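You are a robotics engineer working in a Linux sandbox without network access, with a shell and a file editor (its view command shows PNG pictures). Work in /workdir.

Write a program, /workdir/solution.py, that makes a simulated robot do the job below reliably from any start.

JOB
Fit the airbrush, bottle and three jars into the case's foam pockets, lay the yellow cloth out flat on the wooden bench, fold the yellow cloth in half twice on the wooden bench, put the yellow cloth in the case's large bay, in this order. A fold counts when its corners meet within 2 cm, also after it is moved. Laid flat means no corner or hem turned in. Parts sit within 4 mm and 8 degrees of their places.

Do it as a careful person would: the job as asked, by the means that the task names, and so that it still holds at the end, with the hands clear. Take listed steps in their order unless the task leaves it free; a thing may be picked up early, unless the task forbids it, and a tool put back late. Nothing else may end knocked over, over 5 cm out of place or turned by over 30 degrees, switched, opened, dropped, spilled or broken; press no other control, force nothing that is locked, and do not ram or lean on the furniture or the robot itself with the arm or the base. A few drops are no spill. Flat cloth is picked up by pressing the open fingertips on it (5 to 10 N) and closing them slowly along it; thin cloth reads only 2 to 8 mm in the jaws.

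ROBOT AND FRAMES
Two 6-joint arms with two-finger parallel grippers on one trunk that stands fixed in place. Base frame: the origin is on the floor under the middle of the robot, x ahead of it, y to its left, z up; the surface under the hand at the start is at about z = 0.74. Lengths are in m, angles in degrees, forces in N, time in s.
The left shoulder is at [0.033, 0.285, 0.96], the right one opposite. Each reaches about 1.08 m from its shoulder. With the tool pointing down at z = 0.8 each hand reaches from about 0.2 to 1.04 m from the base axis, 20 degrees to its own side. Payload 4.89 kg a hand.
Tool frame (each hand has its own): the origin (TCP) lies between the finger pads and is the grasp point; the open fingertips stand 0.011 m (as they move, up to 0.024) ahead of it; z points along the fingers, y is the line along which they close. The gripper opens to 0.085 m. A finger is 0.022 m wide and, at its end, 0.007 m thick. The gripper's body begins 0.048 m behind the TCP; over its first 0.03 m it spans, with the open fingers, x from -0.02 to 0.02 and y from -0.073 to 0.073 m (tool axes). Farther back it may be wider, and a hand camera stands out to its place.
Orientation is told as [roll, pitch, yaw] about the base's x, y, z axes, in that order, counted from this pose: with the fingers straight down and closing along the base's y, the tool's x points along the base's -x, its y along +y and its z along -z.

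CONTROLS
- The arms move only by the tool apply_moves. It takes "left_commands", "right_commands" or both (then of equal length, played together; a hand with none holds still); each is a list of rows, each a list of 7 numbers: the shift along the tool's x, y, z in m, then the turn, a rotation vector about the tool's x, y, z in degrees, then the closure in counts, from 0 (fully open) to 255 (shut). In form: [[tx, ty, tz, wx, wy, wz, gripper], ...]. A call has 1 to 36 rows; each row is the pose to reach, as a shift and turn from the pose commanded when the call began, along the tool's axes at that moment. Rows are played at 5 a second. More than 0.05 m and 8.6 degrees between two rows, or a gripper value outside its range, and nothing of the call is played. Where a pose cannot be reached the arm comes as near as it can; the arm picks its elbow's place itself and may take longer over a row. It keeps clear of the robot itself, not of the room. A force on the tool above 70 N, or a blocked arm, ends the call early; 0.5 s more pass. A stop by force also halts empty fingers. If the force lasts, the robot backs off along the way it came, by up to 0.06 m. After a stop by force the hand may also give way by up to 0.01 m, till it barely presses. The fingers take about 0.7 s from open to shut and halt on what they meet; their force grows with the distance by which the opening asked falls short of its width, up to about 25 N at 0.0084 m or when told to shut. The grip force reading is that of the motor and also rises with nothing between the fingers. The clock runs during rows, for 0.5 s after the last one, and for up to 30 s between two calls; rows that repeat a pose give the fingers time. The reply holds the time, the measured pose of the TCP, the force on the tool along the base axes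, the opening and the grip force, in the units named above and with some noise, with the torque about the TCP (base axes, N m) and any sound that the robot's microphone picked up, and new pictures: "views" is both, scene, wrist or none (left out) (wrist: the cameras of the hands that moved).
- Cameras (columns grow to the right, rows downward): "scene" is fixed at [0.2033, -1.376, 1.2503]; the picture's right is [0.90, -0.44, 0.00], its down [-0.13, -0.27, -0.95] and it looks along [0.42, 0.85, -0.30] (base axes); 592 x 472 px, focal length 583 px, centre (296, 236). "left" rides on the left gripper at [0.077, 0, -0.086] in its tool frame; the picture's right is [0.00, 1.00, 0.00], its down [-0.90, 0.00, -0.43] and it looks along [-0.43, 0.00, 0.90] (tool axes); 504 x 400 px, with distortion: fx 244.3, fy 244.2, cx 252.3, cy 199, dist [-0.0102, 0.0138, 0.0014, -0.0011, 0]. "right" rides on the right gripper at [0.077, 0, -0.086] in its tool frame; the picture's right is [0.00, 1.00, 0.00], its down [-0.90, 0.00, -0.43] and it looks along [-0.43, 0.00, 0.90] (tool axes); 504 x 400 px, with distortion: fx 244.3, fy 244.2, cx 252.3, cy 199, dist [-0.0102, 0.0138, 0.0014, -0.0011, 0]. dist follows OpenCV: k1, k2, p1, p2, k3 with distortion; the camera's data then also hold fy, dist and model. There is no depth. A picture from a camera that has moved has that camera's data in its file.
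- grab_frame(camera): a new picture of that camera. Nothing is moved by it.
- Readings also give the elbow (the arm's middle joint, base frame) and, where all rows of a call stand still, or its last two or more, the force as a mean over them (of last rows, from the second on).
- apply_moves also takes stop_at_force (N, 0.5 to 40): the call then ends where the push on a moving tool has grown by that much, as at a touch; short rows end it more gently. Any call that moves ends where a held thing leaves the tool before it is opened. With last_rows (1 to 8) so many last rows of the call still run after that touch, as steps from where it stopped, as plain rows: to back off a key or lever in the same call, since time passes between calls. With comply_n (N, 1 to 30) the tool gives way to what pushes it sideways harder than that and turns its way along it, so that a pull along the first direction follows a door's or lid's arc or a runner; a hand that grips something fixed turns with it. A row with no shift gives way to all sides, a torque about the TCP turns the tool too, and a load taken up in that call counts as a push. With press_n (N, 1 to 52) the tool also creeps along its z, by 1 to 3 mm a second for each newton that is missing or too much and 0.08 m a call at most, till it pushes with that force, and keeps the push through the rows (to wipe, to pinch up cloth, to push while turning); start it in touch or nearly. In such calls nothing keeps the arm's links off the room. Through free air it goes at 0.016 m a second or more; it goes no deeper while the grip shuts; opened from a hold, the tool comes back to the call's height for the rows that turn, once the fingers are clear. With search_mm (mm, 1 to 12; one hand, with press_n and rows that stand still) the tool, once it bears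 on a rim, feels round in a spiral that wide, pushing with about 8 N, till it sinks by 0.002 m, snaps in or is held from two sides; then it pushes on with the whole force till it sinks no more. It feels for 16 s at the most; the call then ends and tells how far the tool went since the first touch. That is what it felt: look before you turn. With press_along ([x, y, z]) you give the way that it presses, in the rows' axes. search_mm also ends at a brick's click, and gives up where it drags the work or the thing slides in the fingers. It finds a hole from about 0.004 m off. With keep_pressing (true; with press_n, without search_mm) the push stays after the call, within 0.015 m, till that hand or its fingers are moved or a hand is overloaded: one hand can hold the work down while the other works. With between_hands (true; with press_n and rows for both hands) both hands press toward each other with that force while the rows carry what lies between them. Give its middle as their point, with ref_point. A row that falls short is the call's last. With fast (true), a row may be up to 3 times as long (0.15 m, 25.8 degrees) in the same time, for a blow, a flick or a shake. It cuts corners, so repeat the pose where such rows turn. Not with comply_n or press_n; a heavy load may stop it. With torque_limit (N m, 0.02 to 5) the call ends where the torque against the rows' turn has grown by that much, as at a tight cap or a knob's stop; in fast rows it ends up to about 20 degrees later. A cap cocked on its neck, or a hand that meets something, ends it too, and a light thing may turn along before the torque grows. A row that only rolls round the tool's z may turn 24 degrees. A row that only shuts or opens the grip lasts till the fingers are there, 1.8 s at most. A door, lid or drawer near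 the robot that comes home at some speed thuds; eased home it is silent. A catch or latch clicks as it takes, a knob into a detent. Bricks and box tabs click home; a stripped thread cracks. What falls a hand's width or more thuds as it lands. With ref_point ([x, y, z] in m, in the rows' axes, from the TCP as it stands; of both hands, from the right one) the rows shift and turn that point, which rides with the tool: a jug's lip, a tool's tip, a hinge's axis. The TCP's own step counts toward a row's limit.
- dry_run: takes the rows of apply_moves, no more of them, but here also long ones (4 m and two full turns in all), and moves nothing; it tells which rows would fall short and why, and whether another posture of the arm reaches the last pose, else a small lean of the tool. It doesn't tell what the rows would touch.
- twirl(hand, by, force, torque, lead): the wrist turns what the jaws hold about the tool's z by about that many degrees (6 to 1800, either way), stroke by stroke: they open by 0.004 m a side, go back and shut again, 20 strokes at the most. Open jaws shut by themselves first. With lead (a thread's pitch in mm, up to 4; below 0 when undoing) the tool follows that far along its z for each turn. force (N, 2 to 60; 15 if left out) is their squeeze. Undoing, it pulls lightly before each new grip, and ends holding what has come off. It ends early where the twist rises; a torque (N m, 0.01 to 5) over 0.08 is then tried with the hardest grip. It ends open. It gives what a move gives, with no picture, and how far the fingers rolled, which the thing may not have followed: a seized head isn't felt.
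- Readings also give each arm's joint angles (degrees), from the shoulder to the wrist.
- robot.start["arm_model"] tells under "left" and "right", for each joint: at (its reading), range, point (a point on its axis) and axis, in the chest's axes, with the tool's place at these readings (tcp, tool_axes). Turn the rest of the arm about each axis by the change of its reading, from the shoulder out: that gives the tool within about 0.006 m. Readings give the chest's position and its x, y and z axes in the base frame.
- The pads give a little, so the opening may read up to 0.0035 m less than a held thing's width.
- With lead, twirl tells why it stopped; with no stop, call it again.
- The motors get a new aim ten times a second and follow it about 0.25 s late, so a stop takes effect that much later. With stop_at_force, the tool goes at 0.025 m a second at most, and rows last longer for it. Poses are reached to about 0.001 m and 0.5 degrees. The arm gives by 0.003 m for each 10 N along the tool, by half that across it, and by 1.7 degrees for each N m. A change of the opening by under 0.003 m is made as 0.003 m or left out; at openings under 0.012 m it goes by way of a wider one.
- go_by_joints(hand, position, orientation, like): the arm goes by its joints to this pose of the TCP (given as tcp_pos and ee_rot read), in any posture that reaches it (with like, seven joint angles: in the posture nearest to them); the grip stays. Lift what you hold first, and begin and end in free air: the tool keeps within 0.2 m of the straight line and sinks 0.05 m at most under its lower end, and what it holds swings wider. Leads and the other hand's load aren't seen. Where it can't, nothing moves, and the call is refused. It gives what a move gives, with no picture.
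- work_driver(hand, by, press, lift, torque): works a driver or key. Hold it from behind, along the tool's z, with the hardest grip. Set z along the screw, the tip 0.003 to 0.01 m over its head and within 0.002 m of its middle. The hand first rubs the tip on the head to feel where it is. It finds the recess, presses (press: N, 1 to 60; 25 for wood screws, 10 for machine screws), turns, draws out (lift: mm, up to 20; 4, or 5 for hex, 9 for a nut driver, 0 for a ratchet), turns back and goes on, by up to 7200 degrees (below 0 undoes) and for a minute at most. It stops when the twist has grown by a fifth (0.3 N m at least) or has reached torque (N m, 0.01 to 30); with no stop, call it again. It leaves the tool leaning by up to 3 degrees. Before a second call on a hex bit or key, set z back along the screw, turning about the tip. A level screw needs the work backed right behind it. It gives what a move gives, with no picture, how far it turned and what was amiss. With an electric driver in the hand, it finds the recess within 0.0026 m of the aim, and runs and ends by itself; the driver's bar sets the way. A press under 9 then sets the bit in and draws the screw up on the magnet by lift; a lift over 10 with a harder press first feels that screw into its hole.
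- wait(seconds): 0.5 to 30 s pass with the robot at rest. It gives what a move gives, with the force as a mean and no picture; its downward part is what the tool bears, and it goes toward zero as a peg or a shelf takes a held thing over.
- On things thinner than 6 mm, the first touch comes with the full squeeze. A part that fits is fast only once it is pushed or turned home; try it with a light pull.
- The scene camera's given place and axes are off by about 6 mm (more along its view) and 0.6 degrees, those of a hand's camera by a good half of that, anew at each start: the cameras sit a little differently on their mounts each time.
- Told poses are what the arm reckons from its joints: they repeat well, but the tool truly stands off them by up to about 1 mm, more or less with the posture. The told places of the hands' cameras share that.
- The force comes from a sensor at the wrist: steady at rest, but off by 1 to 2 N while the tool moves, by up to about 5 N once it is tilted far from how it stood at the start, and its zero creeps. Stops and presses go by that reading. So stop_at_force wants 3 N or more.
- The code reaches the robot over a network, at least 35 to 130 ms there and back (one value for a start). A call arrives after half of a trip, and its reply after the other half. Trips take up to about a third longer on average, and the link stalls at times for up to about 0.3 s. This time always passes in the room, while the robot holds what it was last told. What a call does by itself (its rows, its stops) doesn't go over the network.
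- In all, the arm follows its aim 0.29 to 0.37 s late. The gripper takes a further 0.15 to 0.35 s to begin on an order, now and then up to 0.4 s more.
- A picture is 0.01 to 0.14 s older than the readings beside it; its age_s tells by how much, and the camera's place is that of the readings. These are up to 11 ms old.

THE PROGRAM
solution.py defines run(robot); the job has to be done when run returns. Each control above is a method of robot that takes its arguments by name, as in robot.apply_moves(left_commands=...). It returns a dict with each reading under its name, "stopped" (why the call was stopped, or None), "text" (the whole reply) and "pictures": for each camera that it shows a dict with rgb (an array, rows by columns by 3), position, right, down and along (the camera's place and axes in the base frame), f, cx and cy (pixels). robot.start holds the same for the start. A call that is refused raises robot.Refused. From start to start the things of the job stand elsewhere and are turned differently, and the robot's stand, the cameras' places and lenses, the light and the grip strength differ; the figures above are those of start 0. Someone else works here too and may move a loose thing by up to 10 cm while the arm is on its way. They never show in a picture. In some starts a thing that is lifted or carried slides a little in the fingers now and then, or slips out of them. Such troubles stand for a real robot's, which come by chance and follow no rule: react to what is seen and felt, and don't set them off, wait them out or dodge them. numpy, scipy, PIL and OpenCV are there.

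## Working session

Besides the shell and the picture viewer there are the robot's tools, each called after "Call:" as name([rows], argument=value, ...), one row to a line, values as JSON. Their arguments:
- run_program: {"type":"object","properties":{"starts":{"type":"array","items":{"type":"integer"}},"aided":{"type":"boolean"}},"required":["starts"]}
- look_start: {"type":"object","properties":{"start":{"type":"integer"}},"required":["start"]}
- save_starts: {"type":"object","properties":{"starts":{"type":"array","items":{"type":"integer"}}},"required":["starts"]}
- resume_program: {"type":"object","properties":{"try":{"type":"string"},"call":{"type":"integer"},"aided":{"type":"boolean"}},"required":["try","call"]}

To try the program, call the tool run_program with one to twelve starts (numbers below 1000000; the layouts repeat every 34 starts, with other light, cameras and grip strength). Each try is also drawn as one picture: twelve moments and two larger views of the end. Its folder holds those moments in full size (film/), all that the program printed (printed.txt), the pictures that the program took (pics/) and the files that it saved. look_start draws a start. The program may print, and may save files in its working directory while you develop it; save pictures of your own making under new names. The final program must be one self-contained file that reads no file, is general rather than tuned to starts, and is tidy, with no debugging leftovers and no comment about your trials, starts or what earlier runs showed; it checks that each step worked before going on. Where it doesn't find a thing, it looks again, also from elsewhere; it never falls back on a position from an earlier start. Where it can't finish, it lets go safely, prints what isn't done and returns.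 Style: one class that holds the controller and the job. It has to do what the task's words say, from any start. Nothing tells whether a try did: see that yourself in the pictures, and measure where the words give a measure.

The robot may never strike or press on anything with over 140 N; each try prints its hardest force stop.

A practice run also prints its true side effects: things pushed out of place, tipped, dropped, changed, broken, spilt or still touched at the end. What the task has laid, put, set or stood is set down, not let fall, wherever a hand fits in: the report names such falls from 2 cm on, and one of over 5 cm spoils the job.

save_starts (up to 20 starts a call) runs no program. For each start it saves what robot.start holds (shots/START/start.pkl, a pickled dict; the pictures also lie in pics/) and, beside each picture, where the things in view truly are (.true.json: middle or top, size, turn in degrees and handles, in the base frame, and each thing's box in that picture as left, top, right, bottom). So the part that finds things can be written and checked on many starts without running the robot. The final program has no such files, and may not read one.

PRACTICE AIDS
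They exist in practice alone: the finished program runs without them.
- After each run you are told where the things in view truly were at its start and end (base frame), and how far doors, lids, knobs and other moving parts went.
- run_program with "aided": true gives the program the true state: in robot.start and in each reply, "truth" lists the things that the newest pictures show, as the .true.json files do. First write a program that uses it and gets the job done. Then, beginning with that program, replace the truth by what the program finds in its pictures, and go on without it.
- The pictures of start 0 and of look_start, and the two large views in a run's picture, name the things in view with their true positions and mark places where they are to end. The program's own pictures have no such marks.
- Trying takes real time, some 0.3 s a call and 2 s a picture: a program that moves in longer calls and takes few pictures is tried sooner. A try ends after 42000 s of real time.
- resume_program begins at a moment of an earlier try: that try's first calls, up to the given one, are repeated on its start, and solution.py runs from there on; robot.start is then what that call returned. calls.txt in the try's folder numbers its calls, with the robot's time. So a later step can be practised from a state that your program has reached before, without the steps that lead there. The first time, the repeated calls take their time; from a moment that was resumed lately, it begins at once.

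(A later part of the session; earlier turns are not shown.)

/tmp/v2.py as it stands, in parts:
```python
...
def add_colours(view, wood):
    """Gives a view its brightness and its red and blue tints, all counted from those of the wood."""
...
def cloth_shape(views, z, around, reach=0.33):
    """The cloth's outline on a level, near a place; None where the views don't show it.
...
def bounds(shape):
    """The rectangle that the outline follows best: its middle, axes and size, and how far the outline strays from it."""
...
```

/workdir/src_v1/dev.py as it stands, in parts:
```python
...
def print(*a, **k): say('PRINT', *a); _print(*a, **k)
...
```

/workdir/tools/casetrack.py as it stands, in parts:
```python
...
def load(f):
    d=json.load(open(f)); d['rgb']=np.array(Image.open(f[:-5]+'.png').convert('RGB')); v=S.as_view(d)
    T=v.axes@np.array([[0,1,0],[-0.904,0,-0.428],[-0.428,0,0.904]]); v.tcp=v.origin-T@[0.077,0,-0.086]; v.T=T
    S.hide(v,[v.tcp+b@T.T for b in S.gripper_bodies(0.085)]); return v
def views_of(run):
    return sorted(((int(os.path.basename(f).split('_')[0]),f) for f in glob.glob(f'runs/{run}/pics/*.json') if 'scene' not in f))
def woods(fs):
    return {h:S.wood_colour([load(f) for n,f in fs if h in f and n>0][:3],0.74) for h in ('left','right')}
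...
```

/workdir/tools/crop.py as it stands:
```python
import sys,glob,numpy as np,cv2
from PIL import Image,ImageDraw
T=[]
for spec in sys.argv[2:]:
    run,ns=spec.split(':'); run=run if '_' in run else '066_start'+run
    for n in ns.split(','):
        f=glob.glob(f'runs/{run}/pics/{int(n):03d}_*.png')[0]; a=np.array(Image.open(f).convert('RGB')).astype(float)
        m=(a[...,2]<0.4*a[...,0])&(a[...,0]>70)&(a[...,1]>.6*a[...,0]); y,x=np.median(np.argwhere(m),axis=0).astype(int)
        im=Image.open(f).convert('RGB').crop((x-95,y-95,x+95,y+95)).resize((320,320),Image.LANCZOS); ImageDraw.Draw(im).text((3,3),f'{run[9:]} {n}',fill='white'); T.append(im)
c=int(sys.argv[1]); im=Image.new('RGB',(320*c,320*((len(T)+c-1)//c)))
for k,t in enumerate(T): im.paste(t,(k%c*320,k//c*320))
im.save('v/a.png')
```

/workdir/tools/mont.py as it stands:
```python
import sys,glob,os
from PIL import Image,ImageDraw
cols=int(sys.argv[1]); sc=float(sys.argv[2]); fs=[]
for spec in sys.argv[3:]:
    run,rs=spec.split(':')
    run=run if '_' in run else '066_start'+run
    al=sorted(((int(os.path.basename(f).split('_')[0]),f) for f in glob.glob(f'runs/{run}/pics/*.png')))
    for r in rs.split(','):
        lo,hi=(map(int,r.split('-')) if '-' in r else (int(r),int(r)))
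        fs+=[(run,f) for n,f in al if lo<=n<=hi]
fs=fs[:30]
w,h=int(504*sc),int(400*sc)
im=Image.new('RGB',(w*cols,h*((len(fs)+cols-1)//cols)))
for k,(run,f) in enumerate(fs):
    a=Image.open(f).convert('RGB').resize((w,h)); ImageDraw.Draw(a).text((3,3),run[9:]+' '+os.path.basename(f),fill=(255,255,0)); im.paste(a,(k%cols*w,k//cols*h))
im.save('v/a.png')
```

View /workdir/v/a.png

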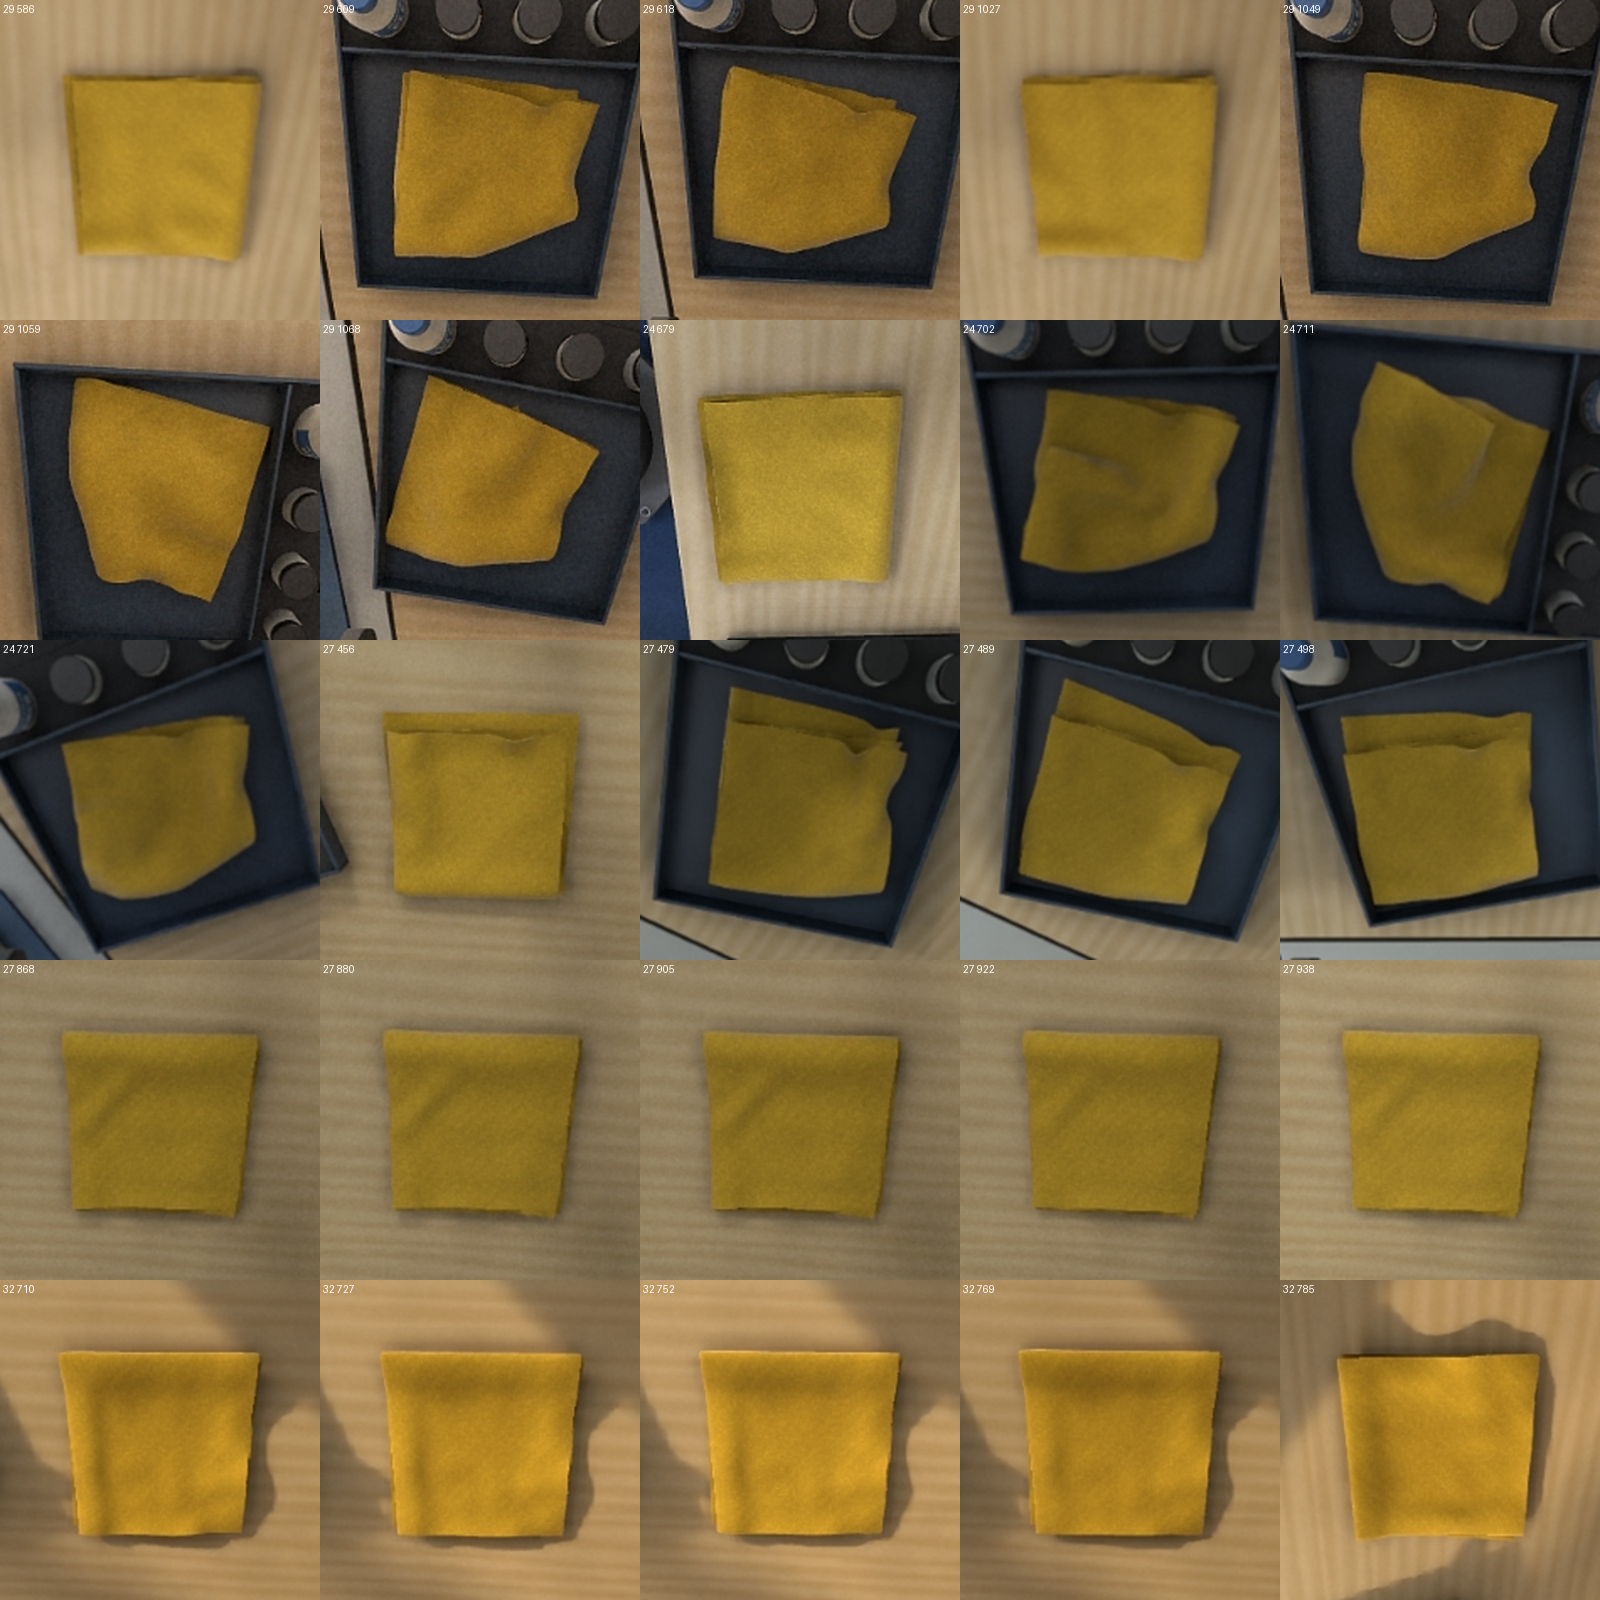

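```bash
cd /workdir; ls -l --time-style=+%H:%M runs/066_start*/{film.png,calls.txt,solution.py} | awk '{print $6,$7}' | sed 's/runs.066_start//' | tr '\n' ' '; rm -f v/a.png; timeout 60 python3 tools/crop.py 5 189:1485,1906,2432 28:1252 30:1397 31:558,1906 33:750,1017 27:1457 29:1570 24:1429 32:1102 27:479 24:702; cp v/a.png v/b.png; python3 tools/mont.py 4 0.7 32:727-752,785 27:880-905
```

```text
00:00 179/calls.txt 00:00 179/film.png 21:47 179/solution.py 00:00 189/calls.txt 00:00 189/film.png 21:46 189/solution.py 00:00 24/calls.txt 00:00 24/film.png 21:47 24/solution.py 00:00 25/calls.txt 00:00 25/film.png 21:47 25/solution.py 00:00 26/calls.txt 00:00 26/film.png 21:46 26/solution.py 00:00 27/calls.txt 00:00 27/film.png 21:46 27/solution.py 00:00 28/calls.txt 00:00 28/film.png 21:46 28/solution.py 00:00 29/calls.txt 00:00 29/film.png 21:47 29/solution.py 00:00 30/calls.txt 00:00 30/film.png 21:46 30/solution.py 00:00 31/calls.txt 00:00 31/film.png 21:46 31/solution.py 00:00 32/calls.txt 00:00 32/film.png 21:47 32/solution.py 00:00 33/calls.txt 00:00 33/film.png 21:47 33/solution.py 
```

View /workdir/v/b.png

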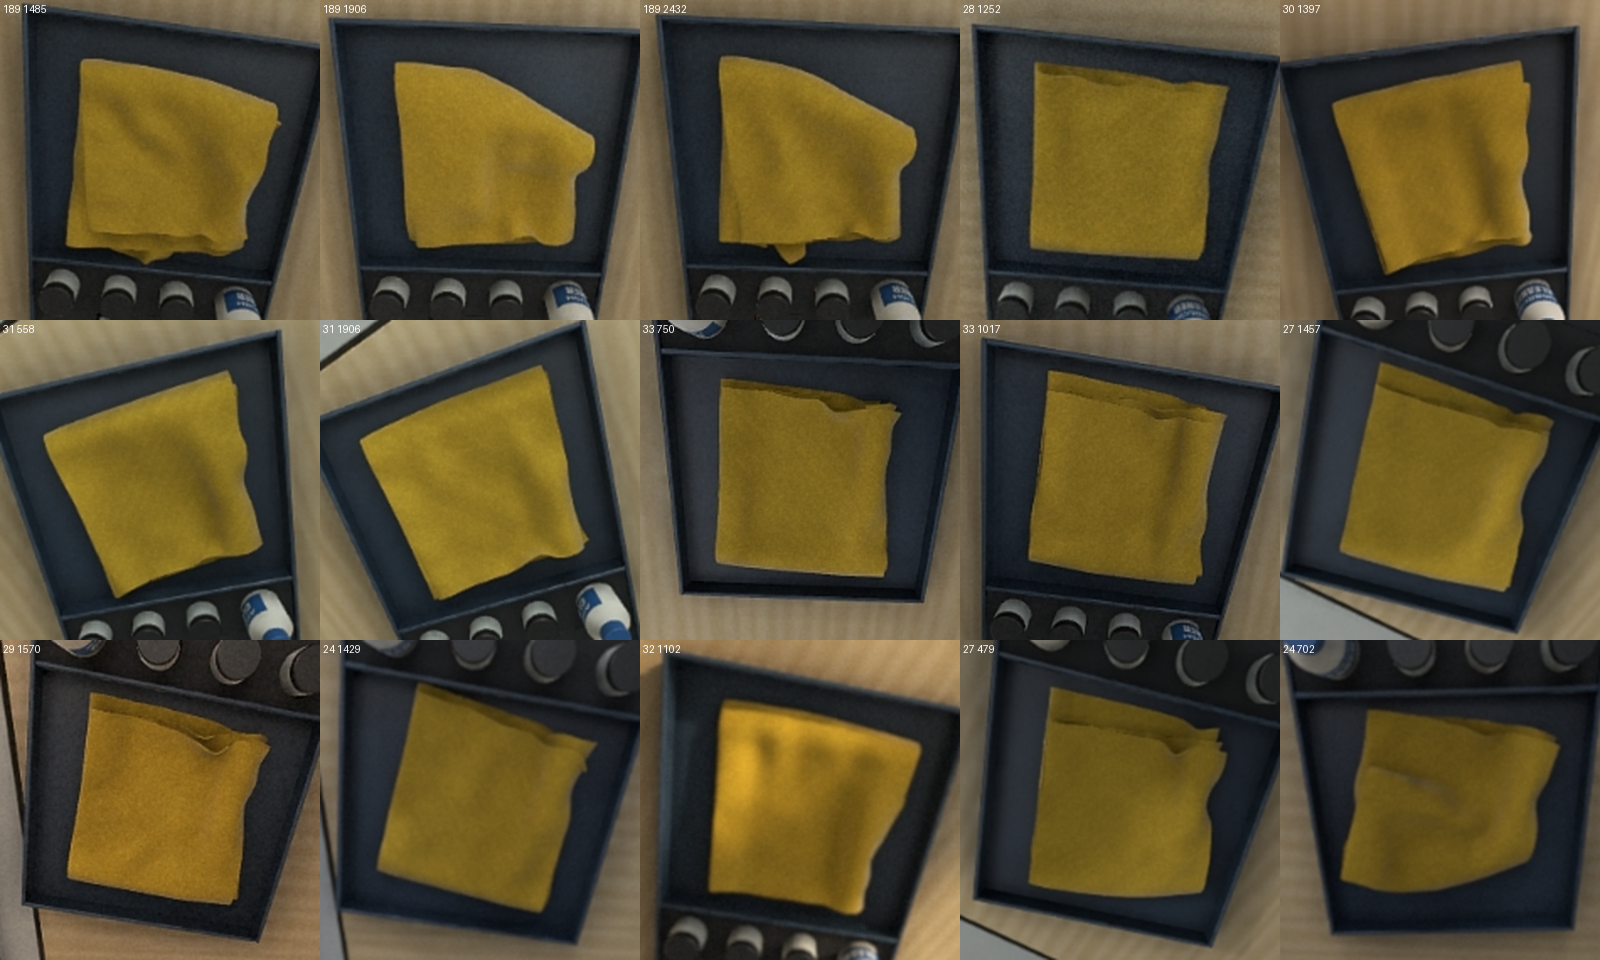

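View /workdir/v/a.png

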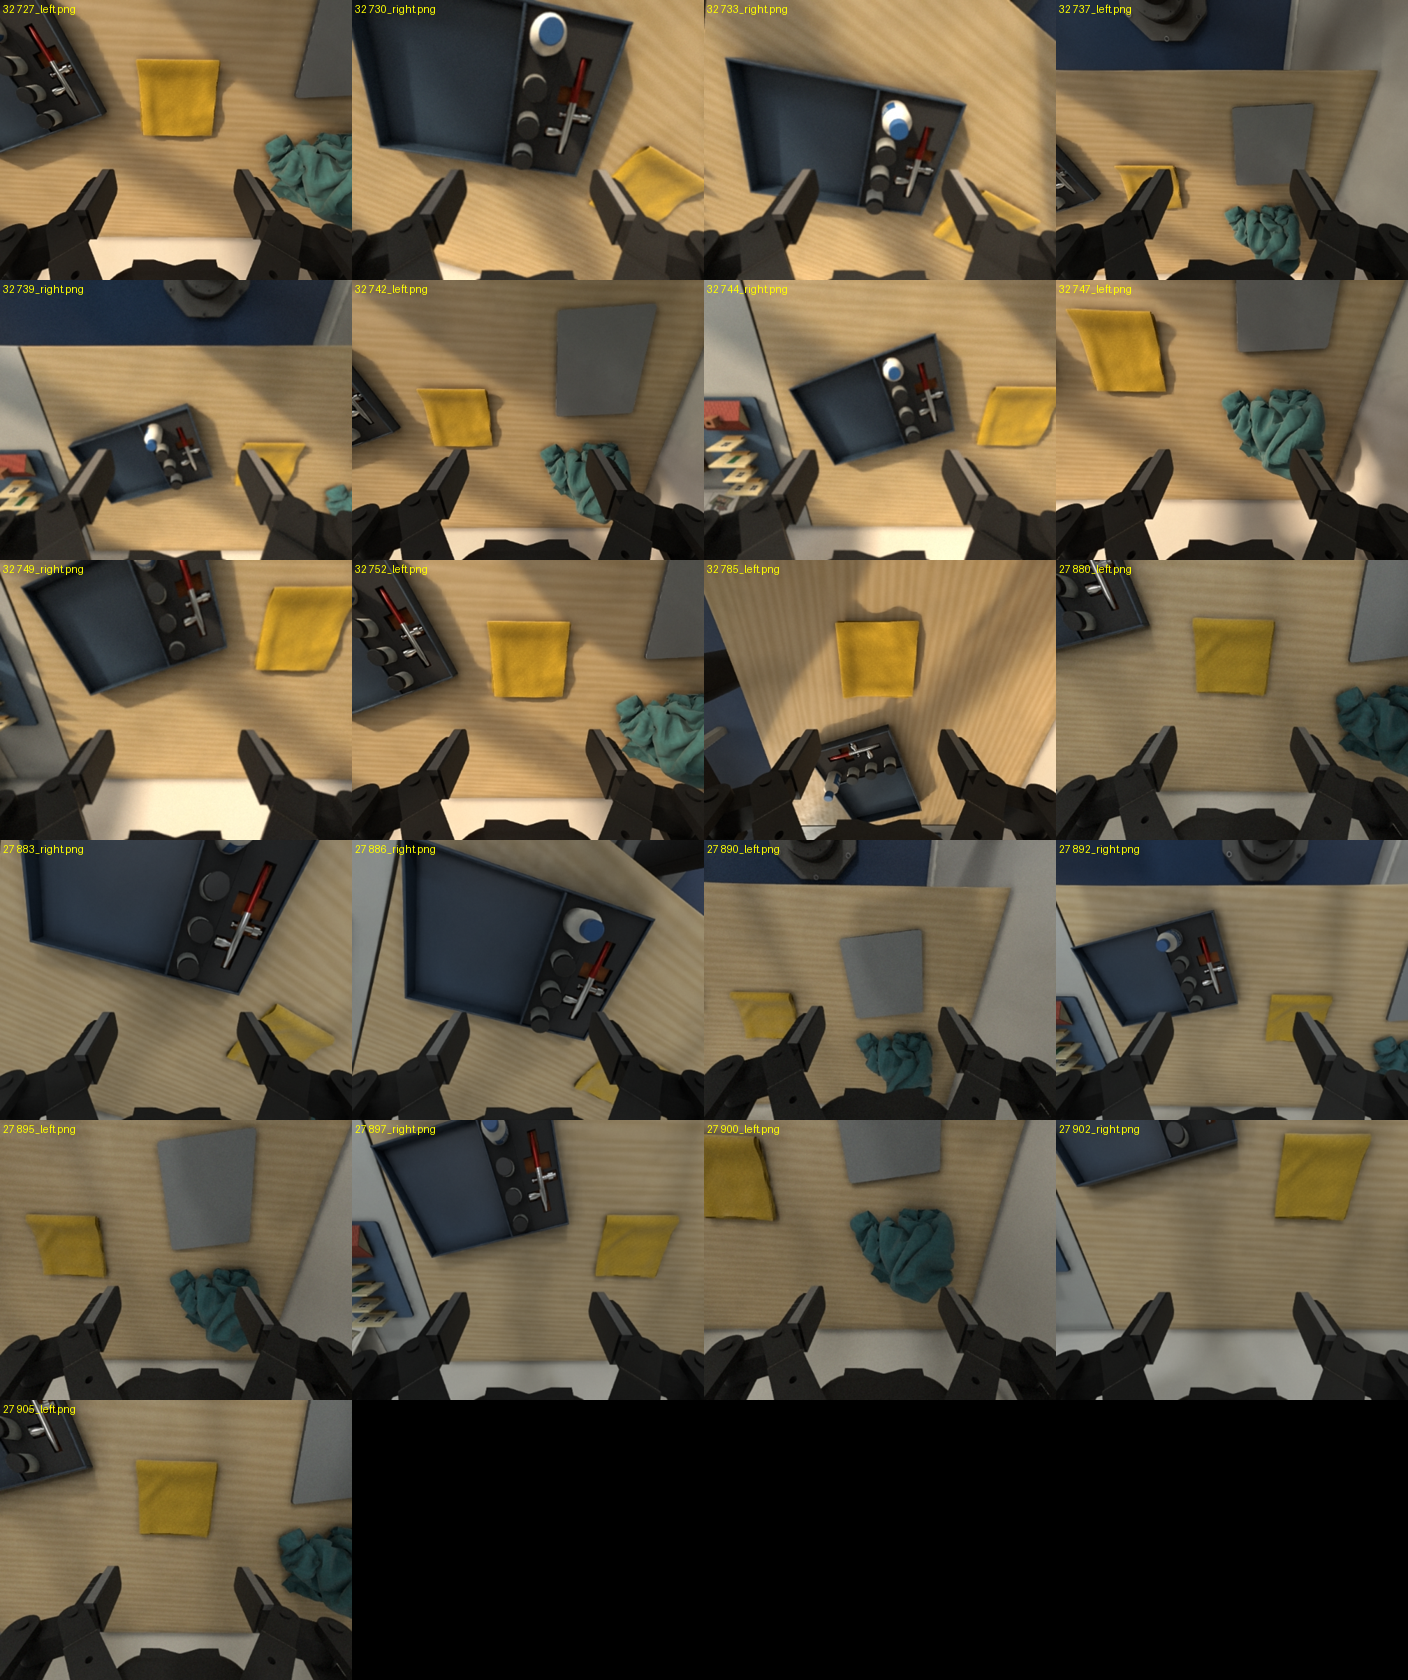

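```bash
cd /workdir; cat > /tmp/lk.py <<'E'
import sys; sys.argv=['x']; exec(open('tools/casetrack.py').read().split('def job')[0])
for s,ns in {189:(1485,1906,2432),29:(609,1049,1570),24:(702,1429),27:(479,1457),28:(1252,),30:(1397,),31:(558,1906),33:(750,1017),32:(1102,)}.items():
    fs=views_of(f'066_start{s}'); w=woods(fs)
    for n in ns:
        f=dict(fs)[n]; v=S.add_colours(load(f),w['left' if 'left' in f else 'right']); sh=S.cloth_shape([v],.746,v.tcp); b=S.bounds(sh)
        print(s,n,'lack %.0f ex %.0f'%(1000*b.lack,1000*b.excess),'blunt',np.round(b.blunt*1000),'area %.3f'%(sh.area/.167**2),np.round(b.size*1000))
E
timeout 100 python3 /tmp/lk.py
```

```text
189 1485 lack 17 ex 6 blunt [21.  7.  3.  1.] area 1.013 [172. 170.]
189 1906 lack 31 ex 15 blunt [ 6. 42.  1.  6.] area 0.857 [159. 160.]
189 2432 lack 25 ex 17 blunt [17. 32.  2.  1.] area 0.902 [162. 166.]
29 609 lack 29 ex 9 blunt [ 7.  5.  1. 41.] area 0.868 [162. 159.]
29 1049 lack 30 ex 7 blunt [ 5.  2.  2. 40.] area 0.808 [156. 156.]
29 1570 lack 7 ex 16 blunt [6. 1. 2. 5.] area 0.911 [153. 165.]
24 702 lack 27 ex 13 blunt [ 4. 10.  2. 37.] area 0.864 [165. 154.]
24 1429 lack 13 ex 9 blunt [8. 2. 3. 2.] area 0.942 [160. 165.]
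27 479 lack 14 ex 17 blunt [14.  2.  0. 17.] area 0.960 [156. 173.]
27 1457 lack 7 ex 16 blunt [6. 2. 2. 4.] area 0.960 [156. 169.]
28 1252 lack 5 ex 9 blunt [4. 2. 1. 2.] area 0.963 [162. 164.]
30 1397 lack 11 ex 9 blunt [1. 9. 2. 2.] area 0.904 [157. 163.]
31 558 lack 6 ex 9 blunt [6. 2. 2. 3.] area 0.936 [164. 158.]
31 1906 lack 7 ex 4 blunt [9. 2. 4. 3.] area 0.983 [169. 164.]
33 750 lack 6 ex 15 blunt [2. 2. 1. 9.] area 0.902 [164. 152.]
33 1017 lack 8 ex 15 blunt [ 3. 11.  2.  2.] area 0.939 [168. 156.]
32 1102 lack 6 ex 13 blunt [5. 4. 4. 4.] area 0.987 [159. 171.]
```

```bash
cd /workdir; ls src tools; grep -n "def stow" -A75 src/80_cloth.py | head -220
```

```text
src:
00_head.py
05_camera.py
06_colour.py
07_edges.py
08_things.py
09_parts.py
09_shape.py
10_class.py
20_arm.py
30_motion.py
40_look.py
50_pack.py
60_space.py
70_air.py
75_lay.py
80_cloth.py
dev.py

tools:
brief.py
build.py
casetrack.py
crop.py
dry.py
dry2.py
dry3.py
dry6.py
dry7.py
dryall.sh
ed.py
fake.py
flaps.py
fold1.py
fold1b.py
fold2.py
folds.py
hang.py
lib.py
mont.py
names.py
replay.py
scoops.py
scoops2.py
shapes.py
sheet.py
show.sh
spreads2.py
story.sh
stows2.py
t_all.py
t_apex.py
t_cal.py
t_case.py
t_close.py
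t_corner.py
t_crop.py
t_fing.py
t_flat.py
t_head.py
t_head2.py
t_ik.py
t_insp.py
t_pinch.py
t_plan.py
t_raw.py
t_sel.py
t_seq.py
t_shape.py
t_space.py
t_survey.py
t_tags.py
t_tri.py
t_wall.py
t_zoom.py
unused.py
zero.py
319:    def stow(self, shape, spines):
320-        """Scoops the folded cloth up, lays it into the bay, and draws it back there, so that the hems that were held lie flat.
321-
322-        Every second time, the finger that goes under it bears harder on the bench."""
323-        if not self.check_case(self.close_up(self.case[0], self.top + 0.2)):
324-            self.cloth_at = None
325-            raise Trouble("the case isn't where it was")
326-        if self.in_bay(shape.rim):
327-            return spines
328-        plan = self.plan_stow(bounds(shape), spines, True) or self.plan_stow(bounds(shape), spines, False)
329-        if plan is None or len(self.missed) > 2:
330-            return None
331-        layers = Record(**{**vars(FOUR_LAYERS), "thick": FOUR_LAYERS.thick + 0.0006 * (self.stows_made % 2)})
332-        if not self.scoop(plan.stands, plan.way, layers):
333-            self.unscoop(plan.stands, plan.way, STOW_OPENING)
334-            self.missed.append(plan.way)
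335-            return spines
336-        self.through(plan.peel, speed=0.12)
337-        self.keep_hold(plan.stands)
338-        self.through(plan.lay[:2], speed=0.13, turn_speed=30)
339-        self.cloth_at = self.case[0] + self.case[1] @ BAY_MIDDLE
340-        self.through(plan.lay[2:], speed=0.1)
341-        self.unscoop(plan.ends, plan.out, STOW_OPENING)
342-        self.stows_made += 1
343-        shape = self.see_cloth(0.3)
344-        out, side = (nearest_side(bounds(shape), way)[0] for way in (plan.out, plan.side))
345-        draw = self.plan_draw(corner_of(shape, -out, -side), out, side, np.arange(0.04, 0.007, -0.003))
346-        if draw:
347-            self.touch_down(draw[0], 0.0, 5)
348-            self.rub(dict.fromkeys(draw[0], draw[1]), (0.0, 0.0), 5, 8)
349-        return [-plan.out, -plan.side]
350-
351-    def in_bay(self, points):
352-        return bool(np.all(np.abs(((points - self.case[0]) @ self.case[1] - BAY_MIDDLE)[..., :2]) < np.array(BAY_SIZE) / 2 + 0.008))
353-
354-    def flatten(self, shape, vain):
355-        """One step toward the cloth lying flat: draws while they help, then two tugs, else another lay; a new start after many in vain.
356-
357-        A crease that tucks a hem under at every lay stands up once the cloth is turned over, and can be stroked flat then."""
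358-        share, box = shape.area / CLOTH_SIDE ** 2, bounds(shape)
359-        gained, self.share = share > self.share + 0.015, share
360-        hems = lambda fault, crosswise=False: [side for side in self.best_sides(shape, crosswise) if side.fault < fault]
361-        trailing = lambda fault: [side for side in hems(fault) if side.inward @ self.led > 0.8]
362-        if self.folded_back and self.lay_again(shape, trailing(0.15)):
363-            return
364-        if not neat(shape, 0, 1) and share > 0.8 and max(box.excess, box.lack) < 0.035 and (gained or len(self.drawn) < 2) and self.draw_flat(shape):
365-            return
366-        self.tugs += 1
367-        if self.tugs == 1 and share > 0.7 and any(map(self.tug, trailing(0.04)[:1])):
368-            return
369-        if self.tugs <= 2 and share > 0.9 and any(map(self.tug, hems(0.04)[:1])):
370-            return
371-        self.lays_made += 1
372-        if self.lays_made % 2 == 0 and share > 0.85 and self.lay_again(shape, hems(0.02), over=True):
373-            return
374-        if share < 0.58 or self.lays_made > 5 or not self.lay_again(shape, hems(0.1 if share > 0.66 else 0.03, vain > 8)):
375-            self.lays_made = 0
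376-            self.open_out(shape)
377-
378-    def slide_clear(self, shape):
379-        """Slides the flat cloth off the bench's edge or a thing that it lies on; False where it lies clear, or can't be slid."""
380-        gap = self.free(shape.rim).min()
381-        if gap > -0.005 or self.tugs > 3:
382-            return False
383-        self.tugs += 1
384-        return any(self.tug(side, (0.025, 0.04, 0.06), least) for least in (0.0, gap + 0.007) for side in self.best_sides(shape))
385-
386-    def put_cloth_away(self):
387-        """Takes the cloth on, step by step, from whatever state it is seen in; the longer that takes, the more is let pass."""
388-        spines, vain, strict_till = [], 0, self.reading["clock"] + STRICT_TIME
389-        for _ in range(CLOTH_STEPS):
390-            late = max(self.reading["clock"] - strict_till, 0) / SPARE_TIME
391-            if late > 1 and not spines:
392-                break
393-            try:
394-                if self.cloth_at is None:
```

```bash
cd /workdir; grep -n "def plan_stow" -A70 src/80_cloth.py; cat src/10_class.py
```

```text
290:    def plan_stow(self, box, spines, finish):
291-        """The way to take the folded cloth by its hems and lay it trailing into the bay that turns it least; or None.
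292-
293-        Held near a corner, it trails askew, which is allowed for. With finish, there has to be room to draw it flat and to feel its corners."""
294-        (way, half), (aside, half_width) = (nearest_side(box, -spine) for spine in spines)
295-        across, depth = (half_width - 0.047) * aside, 2 * half - FOUR_LAYERS.inset
296-        bay = self.case[0] + self.case[1] @ BAY_MIDDLE
297-        line = np.linspace(box.middle, bay, 20)
298-        high = max(thing.top for thing in self.boxes.values() if outside(thing, line).min() < 0.14) - self.top + depth + 0.04
299-        up = [(-0.3 * depth, 0.7 * depth), (-0.7 * depth, depth), (-0.7 * depth, high)]
300-        down = [(-depth - 0.085, high), (-depth - 0.085, depth + 0.035), (-depth - 0.05, depth + 0.005), (-depth, depth - 0.012), (0.006, 0.034)]
301-        found = []
302-        for half_turn in (0, 180):
303-            swing = wrap(heading(self.case[1][:, 0]) + half_turn - heading(way) + STOW_SKEW * np.cross(way, aside)[2])
304-            frame = turn(UP, swing)
305-            end, out, side = bay + frame @ ((BAY_SIZE[0] / 2 - STOW_OPENING - 0.016) * way + across - 0.005 * aside), frame @ way, frame @ aside
306-            if finish and not (self.plan_draw(end - (depth + 0.014) * out - (2 * half_width - 0.055) * side, out, side, [0.026])
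307-                               and self.plan_feel(end + 0.025 * out + 0.038 * side, out, side)):
308-                continue
309-            for hand in HANDS:
310-                for stands in self.stands({hand: box.middle + (half - FOUR_LAYERS.inset) * way + across}, way, FOUR_LAYERS.opening):
311-                    ends = {hand: (end, frame @ stands[hand][1])}
312-                    peel = [self.edge_poses(moved(stands, x * way), way, z, 0) for x, z in up]
313-                    lay = [{hand: on_edge(end + x * out + z * UP, ends[hand][1], out, 0)} for x, z in down]
314-                    room = self.leeway_through(peel + lay + [self.edge_poses(ends, out, 0.004, 0, STOW_OPENING)])
315-                    if room > 0.003 and self.can_scoop(box.middle + half * way + across, way):
316-                        found.append((abs(swing) - 2000 * min(room, 0.012), Record(stands=stands, way=way, peel=peel, lay=lay, ends=ends, out=out, side=side)))
317-        return min(found, key=lambda entry: entry[0], default=(0, None))[1]
318-
319-    def stow(self, shape, spines):
320-        """Scoops the folded cloth up, lays it into the bay, and draws it back there, so that the hems that were held lie flat.
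321-
322-        Every second time, the finger that goes under it bears harder on the bench."""
323-        if not self.check_case(self.close_up(self.case[0], self.top + 0.2)):
324-            self.cloth_at = None
325-            raise Trouble("the case isn't where it was")
326-        if self.in_bay(shape.rim):
327-            return spines
328-        plan = self.plan_stow(bounds(shape), spines, True) or self.plan_stow(bounds(shape), spines, False)
329-        if plan is None or len(self.missed) > 2:
330-            return None
331-        layers = Record(**{**vars(FOUR_LAYERS), "thick": FOUR_LAYERS.thick + 0.0006 * (self.stows_made % 2)})
332-        if not self.scoop(plan.stands, plan.way, layers):
333-            self.unscoop(plan.stands, plan.way, STOW_OPENING)
334-            self.missed.append(plan.way)
335-            return spines
336-        self.through(plan.peel, speed=0.12)
337-        self.keep_hold(plan.stands)
338-        self.through(plan.lay[:2], speed=0.13, turn_speed=30)
339-        self.cloth_at = self.case[0] + self.case[1] @ BAY_MIDDLE
340-        self.through(plan.lay[2:], speed=0.1)
341-        self.unscoop(plan.ends, plan.out, STOW_OPENING)
342-        self.stows_made += 1
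343-        shape = self.see_cloth(0.3)
344-        out, side = (nearest_side(bounds(shape), way)[0] for way in (plan.out, plan.side))
345-        draw = self.plan_draw(corner_of(shape, -out, -side), out, side, np.arange(0.04, 0.007, -0.003))
346-        if draw:
347-            self.touch_down(draw[0], 0.0, 5)
348-            self.rub(dict.fromkeys(draw[0], draw[1]), (0.0, 0.0), 5, 8)
349-        return [-plan.out, -plan.side]
350-
351-    def in_bay(self, points):
352-        return bool(np.all(np.abs(((points - self.case[0]) @ self.case[1] - BAY_MIDDLE)[..., :2]) < np.array(BAY_SIZE) / 2 + 0.008))
353-
354-    def flatten(self, shape, vain):
355-        """One step toward the cloth lying flat: draws while they help, then two tugs, else another lay; a new start after many in vain.
356-
357-        A crease that tucks a hem under at every lay stands up once the cloth is turned over, and can be stroked flat then."""
358-        share, box = shape.area / CLOTH_SIDE ** 2, bounds(shape)
359-        gained, self.share = share > self.share + 0.015, share
360-        hems = lambda fault, crosswise=False: [side for side in self.best_sides(shape, crosswise) if side.fault < fault]
class Job:
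    """The robot's controller and the job that it does."""

    def __init__(self, robot):
        self.robot = robot
        self.setbacks = (Trouble, robot.Refused, ValueError, IndexError)
        self.reading = dict(robot.start)
        self.closure = {hand: 0 for hand in HANDS}
        self.mount = {camera: np.zeros(6) for camera in HANDS + ("scene",)}
        self.unladen = dict.fromkeys(HANDS, 0.0)
        self.wood = {}
        self.top = 0.74
        self.bench = Record(near=-9.0, far=9.0, right=-9.0, left=9.0)
        self.boxes = {}
        self.heap = None
        self.case = None
        self.parts = []
        self.packed = set()
        self.held_width = 0.0
        self.homes = {}
        self.case_from = None
        self.cloth_at = None
        self.bitten = []
        self.layered = []
        self.holding = None
        self.led = np.zeros(3)
        self.tugs = 2
        self.lays_made = 0
        self.stows_made = 0
        self.folded_back = False
        self.drawn = []
        self.share = 0.0
        self.missed = []
        self.arms = {}
        for hand in HANDS:
            self.measure_arm(hand)
```

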